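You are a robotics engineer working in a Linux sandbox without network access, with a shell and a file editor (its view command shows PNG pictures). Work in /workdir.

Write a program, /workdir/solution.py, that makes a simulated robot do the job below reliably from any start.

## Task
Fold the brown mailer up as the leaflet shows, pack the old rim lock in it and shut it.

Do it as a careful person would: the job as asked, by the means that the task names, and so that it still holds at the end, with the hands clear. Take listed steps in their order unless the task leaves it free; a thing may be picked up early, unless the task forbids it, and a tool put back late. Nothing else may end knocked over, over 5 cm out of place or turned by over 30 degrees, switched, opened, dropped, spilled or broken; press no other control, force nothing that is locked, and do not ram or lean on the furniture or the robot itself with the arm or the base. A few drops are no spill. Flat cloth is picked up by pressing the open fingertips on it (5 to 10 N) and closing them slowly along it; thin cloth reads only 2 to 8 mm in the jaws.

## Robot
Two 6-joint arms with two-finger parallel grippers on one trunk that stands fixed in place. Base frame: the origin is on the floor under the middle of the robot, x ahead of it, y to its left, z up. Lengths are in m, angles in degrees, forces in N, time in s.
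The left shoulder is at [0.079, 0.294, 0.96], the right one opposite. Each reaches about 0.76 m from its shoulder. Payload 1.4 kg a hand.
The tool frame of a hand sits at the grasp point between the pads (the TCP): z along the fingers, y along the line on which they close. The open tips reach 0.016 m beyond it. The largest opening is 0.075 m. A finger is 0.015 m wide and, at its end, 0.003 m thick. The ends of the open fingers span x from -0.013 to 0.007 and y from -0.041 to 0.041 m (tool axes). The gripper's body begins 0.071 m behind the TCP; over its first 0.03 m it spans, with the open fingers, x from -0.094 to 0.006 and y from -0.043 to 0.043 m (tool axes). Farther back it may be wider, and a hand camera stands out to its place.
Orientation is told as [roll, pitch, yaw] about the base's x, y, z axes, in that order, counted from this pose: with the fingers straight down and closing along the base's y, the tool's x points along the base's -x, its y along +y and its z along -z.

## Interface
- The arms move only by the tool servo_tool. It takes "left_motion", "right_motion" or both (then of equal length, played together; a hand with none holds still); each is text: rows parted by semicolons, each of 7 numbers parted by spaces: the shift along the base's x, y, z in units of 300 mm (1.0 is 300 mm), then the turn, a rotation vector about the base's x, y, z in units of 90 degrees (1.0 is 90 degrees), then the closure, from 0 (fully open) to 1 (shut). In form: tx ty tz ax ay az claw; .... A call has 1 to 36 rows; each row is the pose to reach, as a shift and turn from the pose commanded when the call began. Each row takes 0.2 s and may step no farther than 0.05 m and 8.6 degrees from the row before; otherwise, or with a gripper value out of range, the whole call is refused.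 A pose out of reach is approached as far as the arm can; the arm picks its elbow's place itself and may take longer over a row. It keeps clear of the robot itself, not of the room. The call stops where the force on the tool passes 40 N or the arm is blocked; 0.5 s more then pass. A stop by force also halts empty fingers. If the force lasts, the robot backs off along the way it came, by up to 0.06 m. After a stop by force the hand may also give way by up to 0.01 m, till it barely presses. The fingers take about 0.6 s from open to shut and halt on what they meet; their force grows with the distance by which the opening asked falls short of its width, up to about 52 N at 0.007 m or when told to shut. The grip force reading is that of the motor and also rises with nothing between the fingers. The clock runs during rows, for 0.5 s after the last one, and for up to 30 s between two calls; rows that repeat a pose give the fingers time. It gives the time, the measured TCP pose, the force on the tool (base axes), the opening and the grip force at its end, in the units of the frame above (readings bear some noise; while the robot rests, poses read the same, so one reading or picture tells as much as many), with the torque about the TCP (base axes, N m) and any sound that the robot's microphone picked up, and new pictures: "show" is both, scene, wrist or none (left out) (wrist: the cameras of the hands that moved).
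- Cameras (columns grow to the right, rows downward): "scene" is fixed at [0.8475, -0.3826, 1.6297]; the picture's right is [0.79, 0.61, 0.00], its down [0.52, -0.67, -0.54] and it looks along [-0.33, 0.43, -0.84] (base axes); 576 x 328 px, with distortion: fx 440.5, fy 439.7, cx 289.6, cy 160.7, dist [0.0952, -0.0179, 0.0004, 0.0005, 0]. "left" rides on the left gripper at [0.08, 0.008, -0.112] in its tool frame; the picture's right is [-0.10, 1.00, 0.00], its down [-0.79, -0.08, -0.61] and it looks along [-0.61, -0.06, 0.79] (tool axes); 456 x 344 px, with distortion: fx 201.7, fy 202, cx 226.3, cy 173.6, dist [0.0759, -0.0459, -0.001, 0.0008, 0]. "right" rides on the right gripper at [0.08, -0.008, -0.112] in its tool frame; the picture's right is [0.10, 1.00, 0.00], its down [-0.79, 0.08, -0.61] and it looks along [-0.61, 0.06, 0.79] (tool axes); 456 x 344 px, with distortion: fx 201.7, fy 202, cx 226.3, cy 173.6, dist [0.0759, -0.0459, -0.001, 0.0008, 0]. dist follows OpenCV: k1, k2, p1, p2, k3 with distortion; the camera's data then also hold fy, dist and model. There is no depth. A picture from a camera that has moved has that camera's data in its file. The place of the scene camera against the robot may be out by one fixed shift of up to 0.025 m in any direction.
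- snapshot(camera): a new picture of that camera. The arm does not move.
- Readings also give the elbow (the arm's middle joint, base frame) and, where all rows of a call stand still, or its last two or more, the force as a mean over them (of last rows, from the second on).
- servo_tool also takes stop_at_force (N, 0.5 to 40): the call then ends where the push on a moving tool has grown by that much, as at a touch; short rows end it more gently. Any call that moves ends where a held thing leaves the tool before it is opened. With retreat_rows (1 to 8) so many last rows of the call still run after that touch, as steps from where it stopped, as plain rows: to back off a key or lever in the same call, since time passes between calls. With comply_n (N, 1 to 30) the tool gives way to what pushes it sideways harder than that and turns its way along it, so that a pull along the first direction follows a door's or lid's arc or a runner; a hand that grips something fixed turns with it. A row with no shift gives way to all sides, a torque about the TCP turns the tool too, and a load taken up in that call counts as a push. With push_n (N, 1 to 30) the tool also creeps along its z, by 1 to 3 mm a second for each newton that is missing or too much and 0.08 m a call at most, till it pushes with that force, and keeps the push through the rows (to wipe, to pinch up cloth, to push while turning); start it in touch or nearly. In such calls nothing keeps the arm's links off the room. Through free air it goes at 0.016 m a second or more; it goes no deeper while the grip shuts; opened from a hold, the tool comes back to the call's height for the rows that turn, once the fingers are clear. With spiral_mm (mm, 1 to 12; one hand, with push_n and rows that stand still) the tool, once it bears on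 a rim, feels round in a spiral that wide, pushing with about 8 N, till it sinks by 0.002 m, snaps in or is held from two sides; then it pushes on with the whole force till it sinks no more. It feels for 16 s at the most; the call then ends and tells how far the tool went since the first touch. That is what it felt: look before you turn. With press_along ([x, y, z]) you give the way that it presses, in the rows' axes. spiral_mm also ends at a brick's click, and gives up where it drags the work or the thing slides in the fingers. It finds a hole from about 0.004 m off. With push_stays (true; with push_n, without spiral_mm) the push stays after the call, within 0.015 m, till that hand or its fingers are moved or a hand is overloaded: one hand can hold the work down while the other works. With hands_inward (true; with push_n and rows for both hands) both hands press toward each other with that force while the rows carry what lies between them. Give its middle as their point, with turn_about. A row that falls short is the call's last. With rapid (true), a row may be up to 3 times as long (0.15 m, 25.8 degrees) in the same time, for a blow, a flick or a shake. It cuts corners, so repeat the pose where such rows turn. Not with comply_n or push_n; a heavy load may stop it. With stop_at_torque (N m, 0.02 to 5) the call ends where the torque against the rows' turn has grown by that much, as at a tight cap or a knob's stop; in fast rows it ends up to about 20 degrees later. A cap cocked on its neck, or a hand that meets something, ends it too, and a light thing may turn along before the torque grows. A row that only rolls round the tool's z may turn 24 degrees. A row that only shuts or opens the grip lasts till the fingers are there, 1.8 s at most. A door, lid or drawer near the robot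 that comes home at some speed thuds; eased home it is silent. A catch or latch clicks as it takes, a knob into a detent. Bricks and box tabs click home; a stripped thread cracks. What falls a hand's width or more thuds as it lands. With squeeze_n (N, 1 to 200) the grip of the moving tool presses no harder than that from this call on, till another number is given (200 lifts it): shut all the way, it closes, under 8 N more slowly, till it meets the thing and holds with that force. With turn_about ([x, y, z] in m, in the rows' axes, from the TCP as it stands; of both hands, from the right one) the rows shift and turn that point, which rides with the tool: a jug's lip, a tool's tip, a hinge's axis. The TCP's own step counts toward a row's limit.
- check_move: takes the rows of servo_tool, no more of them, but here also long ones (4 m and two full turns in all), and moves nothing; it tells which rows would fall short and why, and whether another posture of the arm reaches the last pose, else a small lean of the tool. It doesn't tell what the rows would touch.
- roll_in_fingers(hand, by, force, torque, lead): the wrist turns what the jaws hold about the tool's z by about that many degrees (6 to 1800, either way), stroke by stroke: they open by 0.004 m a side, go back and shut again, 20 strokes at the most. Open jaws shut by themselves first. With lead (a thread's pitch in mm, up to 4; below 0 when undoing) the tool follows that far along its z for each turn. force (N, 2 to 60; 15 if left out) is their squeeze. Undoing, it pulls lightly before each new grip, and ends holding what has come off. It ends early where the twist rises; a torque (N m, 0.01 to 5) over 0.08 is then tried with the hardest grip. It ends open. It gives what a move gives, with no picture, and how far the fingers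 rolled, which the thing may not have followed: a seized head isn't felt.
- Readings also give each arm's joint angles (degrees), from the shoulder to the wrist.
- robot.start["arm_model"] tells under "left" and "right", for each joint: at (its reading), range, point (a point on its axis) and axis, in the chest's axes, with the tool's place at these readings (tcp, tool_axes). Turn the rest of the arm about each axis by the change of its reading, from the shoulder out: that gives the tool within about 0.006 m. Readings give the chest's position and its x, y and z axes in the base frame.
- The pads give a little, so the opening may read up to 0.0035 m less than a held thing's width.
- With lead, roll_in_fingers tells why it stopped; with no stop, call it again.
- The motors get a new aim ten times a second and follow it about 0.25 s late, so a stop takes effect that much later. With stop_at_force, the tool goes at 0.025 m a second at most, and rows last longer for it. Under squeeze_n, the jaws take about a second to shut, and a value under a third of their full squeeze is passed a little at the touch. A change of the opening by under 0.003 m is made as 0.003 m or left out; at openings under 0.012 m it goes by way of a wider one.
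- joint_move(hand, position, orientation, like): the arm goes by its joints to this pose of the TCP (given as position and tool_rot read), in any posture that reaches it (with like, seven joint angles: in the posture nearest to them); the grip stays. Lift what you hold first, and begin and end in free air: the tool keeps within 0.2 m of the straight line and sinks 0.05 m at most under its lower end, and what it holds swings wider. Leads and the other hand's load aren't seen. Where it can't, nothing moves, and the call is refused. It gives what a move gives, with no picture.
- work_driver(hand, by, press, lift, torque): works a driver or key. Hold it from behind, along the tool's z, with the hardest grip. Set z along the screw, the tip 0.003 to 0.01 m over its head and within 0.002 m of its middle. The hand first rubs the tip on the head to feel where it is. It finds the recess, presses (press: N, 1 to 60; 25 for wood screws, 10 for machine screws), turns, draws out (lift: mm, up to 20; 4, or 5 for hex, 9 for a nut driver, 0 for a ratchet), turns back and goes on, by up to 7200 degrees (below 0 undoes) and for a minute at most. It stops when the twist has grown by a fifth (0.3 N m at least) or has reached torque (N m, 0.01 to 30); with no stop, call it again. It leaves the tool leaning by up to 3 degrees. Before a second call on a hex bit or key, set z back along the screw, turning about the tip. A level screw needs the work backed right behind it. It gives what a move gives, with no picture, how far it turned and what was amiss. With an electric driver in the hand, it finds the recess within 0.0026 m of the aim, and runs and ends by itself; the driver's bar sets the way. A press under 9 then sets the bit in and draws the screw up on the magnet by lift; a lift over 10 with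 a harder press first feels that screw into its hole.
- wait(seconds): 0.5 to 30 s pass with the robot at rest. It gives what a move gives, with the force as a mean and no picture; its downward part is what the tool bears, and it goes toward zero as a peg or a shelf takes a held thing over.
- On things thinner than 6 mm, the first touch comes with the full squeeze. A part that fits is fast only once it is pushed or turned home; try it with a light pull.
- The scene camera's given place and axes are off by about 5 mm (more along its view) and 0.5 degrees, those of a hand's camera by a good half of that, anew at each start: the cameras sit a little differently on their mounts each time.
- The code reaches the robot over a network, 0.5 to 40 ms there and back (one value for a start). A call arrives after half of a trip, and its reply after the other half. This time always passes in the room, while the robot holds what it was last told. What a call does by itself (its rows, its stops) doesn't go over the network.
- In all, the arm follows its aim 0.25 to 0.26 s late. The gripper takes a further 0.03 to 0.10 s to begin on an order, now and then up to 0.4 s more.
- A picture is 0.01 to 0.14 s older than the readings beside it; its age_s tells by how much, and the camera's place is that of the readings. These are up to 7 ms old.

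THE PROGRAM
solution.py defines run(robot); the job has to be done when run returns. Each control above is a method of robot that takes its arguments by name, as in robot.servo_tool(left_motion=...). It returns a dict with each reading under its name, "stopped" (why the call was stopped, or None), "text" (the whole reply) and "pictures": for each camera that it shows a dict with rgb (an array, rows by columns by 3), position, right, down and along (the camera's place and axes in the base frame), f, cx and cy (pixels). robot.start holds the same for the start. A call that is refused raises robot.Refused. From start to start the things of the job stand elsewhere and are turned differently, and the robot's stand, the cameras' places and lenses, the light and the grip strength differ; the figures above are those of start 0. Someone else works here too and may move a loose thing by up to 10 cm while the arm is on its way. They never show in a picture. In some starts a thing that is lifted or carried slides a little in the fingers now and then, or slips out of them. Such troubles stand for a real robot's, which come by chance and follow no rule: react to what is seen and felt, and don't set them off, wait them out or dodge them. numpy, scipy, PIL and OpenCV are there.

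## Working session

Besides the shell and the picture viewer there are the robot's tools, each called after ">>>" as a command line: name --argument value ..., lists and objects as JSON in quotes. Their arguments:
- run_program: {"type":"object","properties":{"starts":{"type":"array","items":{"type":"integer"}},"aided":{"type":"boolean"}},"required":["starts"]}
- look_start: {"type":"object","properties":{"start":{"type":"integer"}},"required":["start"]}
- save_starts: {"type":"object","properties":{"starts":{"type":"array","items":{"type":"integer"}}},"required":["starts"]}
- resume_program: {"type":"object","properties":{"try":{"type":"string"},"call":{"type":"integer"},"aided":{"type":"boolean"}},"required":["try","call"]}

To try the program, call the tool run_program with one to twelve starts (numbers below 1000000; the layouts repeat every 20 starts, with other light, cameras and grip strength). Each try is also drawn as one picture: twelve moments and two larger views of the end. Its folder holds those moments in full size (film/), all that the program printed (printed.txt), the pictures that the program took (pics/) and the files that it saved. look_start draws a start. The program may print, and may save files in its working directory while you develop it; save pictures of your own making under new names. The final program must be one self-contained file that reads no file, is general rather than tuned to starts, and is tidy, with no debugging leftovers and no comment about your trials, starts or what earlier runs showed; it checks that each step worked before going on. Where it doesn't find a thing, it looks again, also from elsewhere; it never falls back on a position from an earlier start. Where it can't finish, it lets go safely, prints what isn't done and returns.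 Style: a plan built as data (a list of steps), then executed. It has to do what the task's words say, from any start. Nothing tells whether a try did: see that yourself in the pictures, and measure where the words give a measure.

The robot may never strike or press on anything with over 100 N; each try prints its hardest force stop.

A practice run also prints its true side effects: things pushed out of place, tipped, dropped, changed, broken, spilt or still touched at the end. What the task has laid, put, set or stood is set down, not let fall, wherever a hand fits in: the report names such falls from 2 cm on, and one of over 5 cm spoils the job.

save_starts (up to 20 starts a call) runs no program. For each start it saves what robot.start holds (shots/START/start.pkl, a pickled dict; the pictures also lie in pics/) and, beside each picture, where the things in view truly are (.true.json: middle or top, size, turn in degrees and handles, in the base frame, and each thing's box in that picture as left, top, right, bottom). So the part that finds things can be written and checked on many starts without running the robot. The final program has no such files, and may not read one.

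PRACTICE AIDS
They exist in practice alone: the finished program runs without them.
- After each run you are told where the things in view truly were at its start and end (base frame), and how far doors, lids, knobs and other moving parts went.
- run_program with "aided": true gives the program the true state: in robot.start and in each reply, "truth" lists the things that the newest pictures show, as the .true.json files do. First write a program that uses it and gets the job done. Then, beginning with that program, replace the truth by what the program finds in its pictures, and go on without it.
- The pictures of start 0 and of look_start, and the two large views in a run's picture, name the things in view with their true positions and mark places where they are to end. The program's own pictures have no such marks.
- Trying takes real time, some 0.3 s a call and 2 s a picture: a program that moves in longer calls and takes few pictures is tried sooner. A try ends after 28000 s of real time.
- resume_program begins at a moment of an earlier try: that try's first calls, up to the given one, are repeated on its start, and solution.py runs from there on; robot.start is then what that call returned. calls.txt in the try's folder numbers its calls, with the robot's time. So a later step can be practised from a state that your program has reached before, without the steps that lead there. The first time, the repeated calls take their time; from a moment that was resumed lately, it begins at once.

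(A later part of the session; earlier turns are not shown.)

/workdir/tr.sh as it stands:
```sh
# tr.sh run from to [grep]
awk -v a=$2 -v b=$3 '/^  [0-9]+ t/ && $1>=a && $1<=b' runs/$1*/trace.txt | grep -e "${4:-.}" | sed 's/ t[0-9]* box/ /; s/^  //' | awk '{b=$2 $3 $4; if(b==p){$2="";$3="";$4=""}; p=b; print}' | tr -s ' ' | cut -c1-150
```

```bash
cd /workdir; cat src/dbg.py
```

```text
import pickle, os, time, traceback
TN={'front':'front wall','back':'back wall','lid':'lid','tuck':'tuck flap'}
for sd in SIDE: TN.update({sd+' '+a:sd+' '+b for a,b in (('front ear','front ear'),('back ear','back ear'),('outer','outer wall'),('top','wall top'),('inner','inner wall'),('wing','lid wing'))})
AB={k:({'base':'tilt'}.get(k,k[:2]) if ' ' not in k else ''.join(w[0] for w in k.split())) for k in list(TN)+['base']}
class Spy:
    def __init__(s,robot,n=0): s.r=robot; s.n=n; s.start=robot.start; s.Refused=robot.Refused; s.T={}; s.t=0; s.note(robot.start)
    def note(s,r):
        s.now={t['name'].replace('brown mailer ',''):t for t in r.get('truth',[])}; s.T.update(s.now); s.t=r.get('time',s.t)
    def __getattr__(s,name):
        def f(**k):
            s.n+=1; r=getattr(s.r,name)(**k); s.note(r); return r
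        return f
def fv(x): return '('+' '.join('%.0f'%y for y in np.round(x)+0)+')'
def out(*a,f='out.txt'): print(*a,file=open(f,'a'))
def patch(J):
    R=J.robot; A=J.arms; J.log=[]
    def tp():
        m=R.T.get('brown mailer'); return np.array([*m['centre'][:2],m['yaw']]) if m else J.mailer.pose
    def ta():
        a={k:R.now[n]['now'] for k,n in TN.items() if n in R.now and 'now' in R.now[n]}
        if 'brown mailer' in R.now: a['base']=R.now['brown mailer'].get('tilt',0)
        return a
    def both_out(*a): out(*a); out(*a,f='trace.txt')
    J.out=both_out; prev={}
    send=A.send
    def send2(o,l,k):
        try: return send(o,l,k)
        finally:
            p=tp(); M=spin(2,-p[2]); c=np.array([*p[:2]*1000,0]); a=ta(); ch={k:v for k,v in a.items() if abs(v-prev.get(k,0))>=2}; prev.update(ch)
            s='  %d t%.0f box%s'%(R.n,R.t,fv(p*[1000,1000,1]))
            for h in o:
                w=A.where(h); s+=' |%s%s e%s w%.0f'%(h[0],fv(M@(w.at-c)),fv(M@(w.at-A.aim[h].at)),A.width(h))
            lk=R.now.get('old rim lock')
            if lk and math.dist(lk['centre'],prev.get('lk',(0,0,0)))>.004: prev['lk']=lk['centre']; both_out('    %d lock at'%R.n,fv(np.array(lk['centre'])*1000),lk['yaw'])
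            s+=' '+' '.join('%s=%.0f'%(AB[k],v) for k,v in ch.items()); out(s,f='trace.txt')
            for line in A.last['text'].split('\n'):
                if 'heard' in line or 'stopped' in line: both_out('    %d'%R.n,line[:90])
                elif 'out of reach' in line: both_out('    %d'%R.n,line.replace('hand out of reach, approached as far as the arm can','')[:90],*[fv(A.last[h+'_joint angles']) for h in SIDE])
    A.send=send2
    go=A.go
    def go2(paths,**k):
        paths={h:[w] if isinstance(w,Way) else list(w) for h,w in paths.items()}
        if not FINE or k.get('step',30)>20: return go(paths,**k)
        for i in range(max(map(len,paths.values()))): go({h:w[min(i,len(w)-1)] for h,w in paths.items()},**k)
    A.go=go2
    def wrap_(name,after):
        fn=getattr(J,name)
        def g(*a,**k):
            r=fn(*a,**k); after(r,*a,**k); return r
        setattr(J,name,g)
    view=J.eyes.view; seen=[]
    def view2(c):
        v=view(c); v.call=R.n; seen.append(v); return v
    J.eyes.view=view2
    def shot(views,tag):
        ims=[]
        for v in views:
            im=np.clip((v.picture['rgb']/255.)**.8*255,0,255).astype(np.uint8); im[v.hidden>0]=im[v.hidden>0]*[.8,.8,.8]+[0,0,30]
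            for t,c in zip((J.mailer,J.lock,J.leaflet),((0,255,0),(0,255,255),(255,0,255))):
                for f in t.shown():
                    p=v.project(f)
                    if np.isfinite(p).all(): cv2.polylines(im,[(16*p.clip(-9999,9999)).astype(np.int32)],True,c,1,cv2.LINE_AA,4)
            ims.append(cv2.copyMakeBorder(im,0,344-im.shape[0],0,0,0))
        os.makedirs('looks',exist_ok=True); cv2.imwrite('looks/%04d%s.jpg'%(R.n,tag),np.hstack(ims)[...,::-1])
    look=J.look
    def look2(*a,**k):
        rec=dict(before=J.mailer.state.copy(),errors=J.eyes.errors.copy(),sureness=J.eyes.sureness.copy(),a=[list(x) for x in a],k=k,last={k:v for k,v in A.last.items() if k not in('pictures','text')},edge=J.edge,leaflet=J.leaflet.state.copy(),lock=J.lock.state.copy()); del seen[:]
        try: return look(*a,**k)
        finally:
            p=tp(); e=J.mailer.pose-p; an=ta(); rec.update(after=J.mailer.state.copy(),calls=[(v.camera,v.call) for v in seen],true=p,angles=an); J.log.append(rec); shot(seen,'')
            bad=' '.join('%s %.0f/%.0f'%(AB[k],J.mailer[k],v) for k,v in an.items() if abs(J.mailer[k]-v)>8)
            err=np.r_[(spin(2,-p[2])@e)[:2]*1000,wrap(e[2])]; line='   look %d err%s cov%.2f %s'%(R.n,fv(err),np.median(cover(seen,'brown',J.mailer) or [1]),bad)
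            (both_out if bad or abs(err).max()>4.5 else lambda x:out(x,f='trace.txt'))(line)
    J.look=look2
    def lock_err(r,views,*a):
        t=R.T.get('old rim lock'); shot(views[-3:],'L')
        both_out('   lock %d %s cov%.2f'%(R.n,r,max(cover(views,'iron',J.lock,J.leaflet.shown()+J.mailer.shown()[1:]),default=0)),fv(np.r_[(J.lock.pose[:2]-t['centre'][:2])*1000,(J.lock.pose[2]-t['yaw']+90)%180-90]) if t else '')
    wrap_('spot_lock',lock_err); wrap_('stroke',lambda r,*a:out('   stroke miss %.0f'%r,f='trace.txt'))
    wrap_('carry',lambda r,o,route,end:both_out(' carried %s %d to%s miss%s'%('+'.join(h+fv(x.ways[-1].at) for h,x in o.items()),len(route),fv(end*[1000,1000,1]),fv(np.r_[(tp()-end)[:2]*1000,wrap(tp()[2]-end[2])]))))
    wrap_('station',lambda r,steps:both_out(' > %s: %s m%.0f opt %d/%s'%(r[0].name,r[1],r[0].rank(J,J.mailer.pose[None])[0,1],r[0].work.index(r[2]),r[3] and r[0].hold.index(r[3]))))
    wrap_('survey',lambda r:both_out('survey t%.0f'%R.t,J.edge.round(3),J.leaflet.pose.round(2),'\n',J.eyes.errors.round(1).tolist()))
    def seat():
        m,l=R.T['brown mailer'],R.T['old rim lock']; return fv((spin(2,-m['yaw'])@(np.array(l['centre'])-m['centre']))*1000)+'%.0f'%wrap(l['yaw']-m['yaw'])
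    wrap_('shift_lock',lambda r,arm,put,shift:both_out('  shifted by %.0f'%shift)); J.seat=seat
    att=J.attempt
    def att2(plan,steps,again):
        pickle.dump(dict(n=R.n,arms={k:getattr(A,k) for k in('offset','heading','command','clicks','adrift')},aim={h:a.__dict__ for h,a in A.aim.items()},eyes={k:getattr(J.eyes,k) for k in('errors','sureness','mounts')},things=[t.state for t in(J.mailer,J.lock,J.leaflet)],edge=J.edge,packed=J.packed,crowded=J.crowded,stage=J.stage,doubted=[PLAN.index(k) for k in J.doubted],played={PLAN.index(k):v for k,v in J.played.items()},dislike={(i,j):J.dislike[o] for i,p in enumerate(PLAN) for j,o in enumerate(p.work) if J.dislike[o]},start=R.start,T=R.T),open('m%d.pkl'%R.n,'wb'))
        both_out('MARK %d t%.0f stage %d'%(R.n,R.t,steps[0].stage)); J.packed and steps[0].stage in(8,10) and both_out('  seat',seat()); pickle.dump(J.log,open('log.pkl','wb'))
        J.count=getattr(J,'count',0)+1
        if R.t>LIMIT or steps[0].stage>UPTO or J.count>COUNT: raise KeyboardInterrupt
        try: att(plan,steps,again)
        except Trouble as e: both_out('TROUBLE %d'%R.n,e); raise
    J.attempt=att2
def run(robot):
    spy=Spy(robot); d=None
    for f in STATES:
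        x=pickle.load(open(f,'rb'))
        if np.allclose(x['start']['chest position'],robot.start['chest position'],atol=1) and len(STATES)==1: d=x
    if d: spy.start=dict(robot.start,pictures=d['start']['pictures']); spy.n=d['n']; spy.T={**d['T'],**spy.T}
    J=Job(spy); t0=time.time()
    if d:
        J.arms.__dict__.update(d['arms']); J.arms.aim={h:Way(**a) for h,a in d['aim'].items()}; J.eyes.__dict__.update(d['eyes']); J.edge=d['edge']; J.packed=d['packed']; J.crowded=d.get('crowded'); J.surveyed=True
        J.stage=d.get('stage',int(os.environ.get('X',STAGE))); J.doubted={PLAN[k] for k in d.get('doubted',[])}; J.played.update({PLAN[k]:v for k,v in d.get('played',{}).items()}); J.dislike.update({PLAN[i].work[j]:v for (i,j),v in d.get('dislike',{}).items()})
        for t,st in zip((J.mailer,J.lock,J.leaflet),d['things']): t.state=st
    patch(J)
    try:
        J.work_off(PLAN)
    except Trouble as e: J.out('TROUBLE',e)
    except KeyboardInterrupt: pass
    except Exception: J.out('\n'.join(traceback.format_exc().split('\n')[-8:]))
    pickle.dump(J.log,open('log.pkl','wb'))
    J.out('END t%.0f real%.0f'%(spy.t,time.time()-t0),[s.name for s in PLAN if not s.is_done(J)][:2],' '.join('%s%.0f'%(AB[k],spy.T[n]['now']) for k,n in TN.items() if n in spy.T and 'now' in spy.T[n] and abs(spy.T[n]['now']-90)>6))
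```

```bash
cd /workdir; grep -n "^ *16[0-3]\b" runs/096_start73/calls.txt | cut -c1-600; ls runs/096_start73/looks | sed -n 20,45p | tr '\n' ' '; bash tr.sh 096_start69 122 134; bash tr.sh 096_start73 240 250; bash tr.sh 096_start73 385 400;  bash tr.sh 096_start73 515 545
```

```text
160:160 299.4 s servo_tool
161:161 300.2 s servo_tool
162:162 301.4 s servo_tool
163:163 302.1 s joint_move
0116.jpg 0126.jpg 0130.jpg 0136.jpg 0148.jpg 0152.jpg 0158.jpg 0175.jpg 0178L.jpg 0182.jpg 0188.jpg 0207.jpg 0212.jpg 0218.jpg 0235.jpg 0239.jpg 0245.jpg 0262.jpg 0265L.jpg 0270.jpg 0276.jpg 0290.jpg 0293L.jpg 0298.jpg 0304.jpg 0320.jpg 124 (371 223 18) |r(7 1 14) e(-1 0 -1) w0 
125 |r(5 0 4) e(-3 -1 1) w0
126 (378 171 3) |l(15 149 3) e(-10 3 0) w0 |r(4 -12 4) e(3 1 1) w0 
127 |l(16 148 3) e(-9 3 0) w0
128 |l(17 148 3) e(-9 2 0) w0
129 (379 170 3) |l(17 149 3) e(-8 2 0) w0 
130 |l(17 148 3) e(-7 2 0) w0
131 (379 170 2) |l(16 148 3) e(-6 1 0) w0 
132 |r(5 -6 8) e(6 6 5) w0
134 |l(10 152 6) e(2 0 -1) w0
240 (395 216 -70) |l(24 10 15) e(0 -1 0) w0 
241 |l(24 12 -1) e(0 1 -4) w0
242 |r(-47 -120 50) e(-1 -3 0) w0
246 |r(-47 -121 -20) e(1 -4 -2) w0
247 (395 217 -71) |r(-44 -95 0) e(2 -13 -14) w0 |l(25 12 0) e(1 1 -3) w0 fr=12
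248 (396 217 -71) |r(-45 -93 4) e(1 -11 -10) w0 tilt=2
249 (398 218 -72) |r(-42 -102 1) e(3 -16 -13) w0 fr=-0
385 (396 130 -61) |l(22 13 93) e(-1 -1 0) w0 
389 |l(23 13 14) e(1 0 -1) w0
390 |l(21 14 -1) e(-1 1 -4) w0
391 |r(-46 -116 49) e(0 -1 -1) w0
395 |r(-48 -118 -19) e(0 -3 -1) w0
396 |r(-46 -99 -21) e(2 -20 -35) w0 |l(22 13 -1) e(-1 0 -4) w0
397 (397 131 -61) |r(-46 -91 4) e(2 -11 -9) w0 |l(23 11 0) e(0 -1 -3) w0 fr=14 tilt=3
398 |r(-46 -90 6) e(2 -10 -8) w0
399 |r(-46 -90 7) e(2 -10 -7) w0
400 |r(-47 -89 9) e(1 -8 -5) w0 fr=17
515 (382 154 -48) |r(112 1 15) e(0 0 0) w0 
516 (381 154 -48) |r(112 0 5) e(0 -2 2) w0 ba=-0 tilt=0
517 (389 164 -53) |l(-2 162 1) e(-16 -12 -2) w0 |r(108 -2 5) e(-9 -4 2) w0 
518 |l(-2 162 1) e(-16 -11 -2) w0
519 (392 167 -54) |l(3 163 1) e(-8 -7 -2) w0 
520 (394 169 -56) |l(3 165 1) e(-3 -3 -2) w0 
521 (396 171 -57) |l(4 165 1) e(0 0 -2) w0 
522 (397 172 -58) |r(109 -3 5) e(-10 -4 2) w0 
523 (398 173 -58) |r(109 -4 5) e(-10 -4 2) w0 
524 |r(110 -4 5) e(-9 -4 2) w0
525 |r(111 -3 5) e(-8 -4 2) w0
526 |r(111 -3 5) e(-8 -4 2) w0
527 |l(6 167 3) e(-1 0 1) w0 |r(110 -2 8) e(-1 1 3) w0
528 (398 171 -57) |l(2 162 92) e(-1 -2 -1) w0 |r(118 -1 91) e(1 -1 -2) w0 ba=6
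529 |l(-138 123 178) e(-2 -1 0) w75
530 |r(-15 -173 223) e(0 0 0) w75
534 |r(16 -150 243) e(-1 0 -1) w75
535 |l(21 14 93) e(0 1 0) w0
539 |l(20 12 14) e(-2 0 -1) w0
540 |l(21 14 -1) e(-1 2 -4) w0
541 |r(-47 -116 48) e(1 -1 -2) w0
545 |r(-50 -117 -19) e(0 -2 -1) w0
```

```bash
cd /workdir; bash tr.sh 096_start73 400 418;  bash tr.sh 096_start73 545 565; grep -h "front wall:" runs/096*/out.txt runs/09[0-5]*/out.txt runs/08[0-9]*/out.txt | awk '{print $NF}' | cut -d/ -f1 | sort -n | uniq -c | tr '\n' ';'
```

```text
400 (397 131 -61) |r(-47 -89 9) e(1 -8 -5) w0 fr=17
401 (398 132 -62) |r(-46 -89 11) e(0 -6 -3) w0 fr=21
402 (398 133 -62) |r(-46 -76 38) e(-1 6 9) w0 |l(24 11 3) e(0 0 0) w0 fr=39 ba=9 tilt=9
403 |r(-46 -77 37) e(-1 6 8) w0
404 |r(-46 -77 37) e(-1 6 8) w0
405 |r(-46 -77 37) e(-1 5 7) w0
406 |r(-46 -78 36) e(-1 4 7) w0
407 (398 132 -62) |r(-46 -76 33) e(0 -6 -3) w0 |l(23 11 2) e(0 0 -1) w0 fr=45 tilt=5
408 |r(-46 -75 33) e(1 -4 -3) w0
409 |r(-46 -73 35) e(0 -3 -1) w0 fr=49
410 |r(-46 -72 36) e(0 -1 0) w0 fr=52
411 |r(-46 -69 28) e(1 -11 -10) w0 |l(23 10 -1) e(0 0 -4) w0 fr=63 tilt=0
412 |r(-45 -68 29) e(1 -10 -10) w0
413 |r(-45 -67 29) e(2 -9 -9) w0
414 |r(-45 -67 30) e(2 -9 -9) w0
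415 |r(-45 -66 30) e(2 -8 -9) w0
416 (400 134 -64) |r(-44 -64 24) e(1 -14 -13) w0 |l(23 10 -1) e(0 1 -4) w0 fr=67
417 |r(-43 -63 24) e(1 -14 -12) w0
418 (400 135 -64) |r(-42 -63 25) e(1 -13 -12) w0 
545 (398 171 -57) |r(-50 -117 -19) e(0 -2 -1) w0 
546 |r(-54 -70 27) e(-4 9 13) w0 |l(21 13 -1) e(-1 1 -4) w0 fr=54
547 |r(-54 -71 26) e(-4 9 12) w0
548 |r(-54 -71 25) e(-4 9 11) w0
549 |r(-54 -72 24) e(-4 7 10) w0
550 |r(-52 -74 20) e(-2 5 7) w0 fr=49
551 |r(-49 -73 31) e(2 5 1) w0 |l(21 13 -1) e(-1 1 -4) w0 fr=55
552 |r(-48 -74 32) e(2 5 2) w0
553 |r(-49 -74 32) e(2 4 3) w0
554 |r(-49 -75 32) e(2 4 2) w0
555 |r(-49 -75 32) e(1 3 2) w0
556 |r(-48 -72 32) e(2 -4 -4) w0 |l(21 12 -1) e(-1 0 -4) w0 fr=58
557 |r(-48 -71 32) e(2 -4 -4) w0
558 |r(-48 -71 32) e(2 -3 -4) w0
559 |r(-49 -71 33) e(2 -3 -4) w0
560 (398 171 -58) |r(-47 -71 33) e(2 -2 -3) w0 fr=60
561 (398 172 -58) |r(-47 -67 28) e(1 -11 -11) w0 |l(22 12 -1) e(-1 1 -4) w0 fr=64
562 |r(-47 -66 28) e(1 -10 -11) w0
563 |r(-47 -66 28) e(1 -9 -11) w0
564 |r(-47 -64 29) e(1 -7 -10) w0 fr=67
565 |r(-47 -63 29) e(1 -7 -10) w0
      7 0;     15 3;      3 5;      2 13;      3 20;     14 23;      2 29;      4 36;      9 39;
```

```bash
cd /workdir; for d in runs/09*_* runs/08*_*; do [ -f $d/out.txt ] && awk -v d=$d '/raise the front wall:/{o=$NF; m=$(NF-2); getline a; getline b; printf "%s %s %s | %s | %s\n", d, m, o, substr(a,1,50), substr(b,1,40)}' $d/out.txt; done | sed 's/runs.//' | grep -v " [0-9]/\| 2[0-9]/"
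```

```text
091_start73 m6 36/3 |    look 262 err(-7 -4 0) cov1.00  |    look 268 err(-9 -5 0) cov1.00 
091_start73 m11 36/3 |    look 484 err(-7 -5 1) cov1.00  |    look 490 err(-9 -6 1) cov1.00 
096_start73 m12 36/3 |    look 152 err(-8 -3 1) cov1.00  |    look 158 err(-9 -4 1) cov1.00 
096_start73 m15 39/3 |    look 212 err(-6 -5 0) cov1.00  |    look 218 err(-9 -6 0) cov1.00 
096_start73 m10 39/3 |    look 239 err(-7 -6 0) cov1.00  |    look 245 err(-8 -6 0) cov1.00 
085_start33 m11 39/3 |    look 212 err(-8 -6 1) cov1.00  |    look 218 err(-11 -7 1) cov1.00 
085_start33 m14 39/3 |    look 241 err(-7 -5 0) cov1.00  |    look 247 err(-9 -7 0) cov1.00 
085_start33 m10 39/3 |    look 268 err(-7 -6 1) cov1.00  |    look 274 err(-9 -7 1) cov1.00 
085_start33 m11 39/3 |    look 482 err(-6 -6 1) cov1.00  |    look 488 err(-9 -8 1) cov1.00 
085_start33 m14 39/3 |    look 576 err(-7 -6 0) cov1.00  |    look 582 err(-10 -7 1) cov1.00 
088_start30 m20 13/3 |    look 135 err(-9 -3 0) cov1.00  |    look 141 err(-11 -3 0) cov1.00 
088_start33 m12 39/3 |    look 149 err(-7 -4 1) cov1.00  |    look 155 err(-10 -6 1) cov1.00 
088_start33 m10 36/3 |    look 193 err(-6 -5 1) cov1.00  |    look 199 err(-8 -5 1) cov1.00 
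```

```bash
cd /workdir; for r in 085_start33 088_start33 091_start73 088_start30; do echo "== $r"; grep -v "look \|lock \|^ \[\[" runs/$r/out.txt | sed -n '/stage 2/,/stage 3/p' | cut -c1-100 | sed 's/ carried.* to/c/' | tr '\n' ';'; echo; done; for r in runs/096*; do grep -h "front wall:\|crease:" $r/out.txt | tr '\n' ';' ; echo $r; done
```

```text
== 085_start33
MARK 170 t301 stage 2;c(383 195 -63) miss(9 -2 0);c(371 209 -63) miss(9 -5 -1); > raise the front wall: right m11 opt 39/3;    224 stopped in row 1 (right hand): the arm was blocked (hand on something outside); the comman;TROUBLE 224 stopped in row 1 (right hand): the arm was blocked (hand on something outside); the comm;MARK 234 t400 stage 2; > raise the front wall: right m14 opt 39/3;    251 stopped in row 1 (right hand): the arm was blocked (hand on something outside); the comman;TROUBLE 251 stopped in row 1 (right hand): the arm was blocked (hand on something outside); the comm;MARK 261 t435 stage 2; > raise the front wall: right m10 opt 39/3;    279 stopped in row 1 (right hand): the arm was blocked (hand on something outside); the comman;TROUBLE 279 stopped in row 1 (right hand): the arm was blocked (hand on something outside); the comm;MARK 289 t470 stage 2;    298 left : row 5 (row 5: joint 4 at its end (1 is at the shoulder); short by 0.013 m and 0.0 d (;    299 left : row 1 (row 1: joint 4 at its end (1 is at the shoulder); short by 0.026 m and 0.0 d (;    300 left : row 1 (row 1: joint 4 at its end (1 is at the shoulder); short by 0.026 m and 3.0 d (;MARK 301 t492 stage 0;MARK 330 t524 stage 2;c(386 230 -69) miss(8 -7 -1);c(386 215 -69) miss(8 -3 -1);c(386 229 -69) miss(8 -4 -1);c(386 217 -70) miss(9 -2 0);c(387 206 -69) miss(9 -2 -1);c(376 196 -69) miss(8 -4 0); > raise the front wall: right m13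 opt 39/3;MARK 475 t764 stage 2; > raise the front wall: right m11 opt 39/3;MARK 520 t816 stage 2;c(381 196 -63) miss(9 -2 0);c(376 185 -62) miss(9 -2 0); > raise the front wall: right m14 opt 39/3;MARK 613 t958 stage 3;
== 088_start33
MARK 145 t270 stage 2; > raise the front wall: right m12 opt 39/3;MARK 186 t319 stage 2; > raise the front wall: right m10 opt 36/3;MARK 230 t373 stage 3;
== 091_start73
MARK 147 t303 stage 2;c(386 177 -72) miss(4 -11 -5);c(383 87 -90) miss(9 -14 -3);c(386 39 -92) miss(7 -2 0);c(388 60 -72) miss(12 1 4); > raise the front wall: right m6 opt 36/3;MARK 300 t554 stage 2;c(392 120 -59) miss(12 -1 2);MARK 340 t630 stage 0;MARK 365 t658 stage 2;c(391 137 -56) miss(6 -5 -1);c(384 149 -71) miss(5 -10 -3);c(388 57 -80) miss(11 -13 -1);c(387 61 -70) miss(9 -3 1); > raise the front wall: right m11 opt 36/3;MARK 521 t952 stage 3;
== 088_start30
MARK 130 t218 stage 2; > raise the front wall: right m20 opt 13/3;MARK 170 t269 stage 3;
 > break the back crease: right m25 opt 5/3; > raise the front wall: right m25 opt 3/3;runs/096_start28
 > break the back crease: right m25 opt 0/3; > raise the front wall: right m25 opt 20/3;runs/096_start69
 > break the back crease: right m19 opt 23/3; > raise the front wall: right m20 opt 23/3;runs/096_start71
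 > break the back crease: right m9 opt 29/3; > raise the front wall: right m12 opt 36/3; > raise the front wall: right m15 opt 39/3; > raise the front wall: right m10 opt 39/3; > raise the front wall: right m4 opt 29/3; > raise the front wall: right m8 opt 29/3;runs/096_start73
 > break the back crease: right m25 opt 0/3; > raise the front wall: right m25 opt 0/3;runs/096_start81
 > break the back crease: right m25 opt 3/3; > raise the front wall: right m25 opt 3/3;runs/096_start83
 > break the back crease: right m10 opt 23/3; > raise the front wall: right m25 opt 3/3;runs/096_start84
 > break the back crease: right m20 opt 23/3; > raise the front wall: right m14 opt 23/3;runs/096_start85
```

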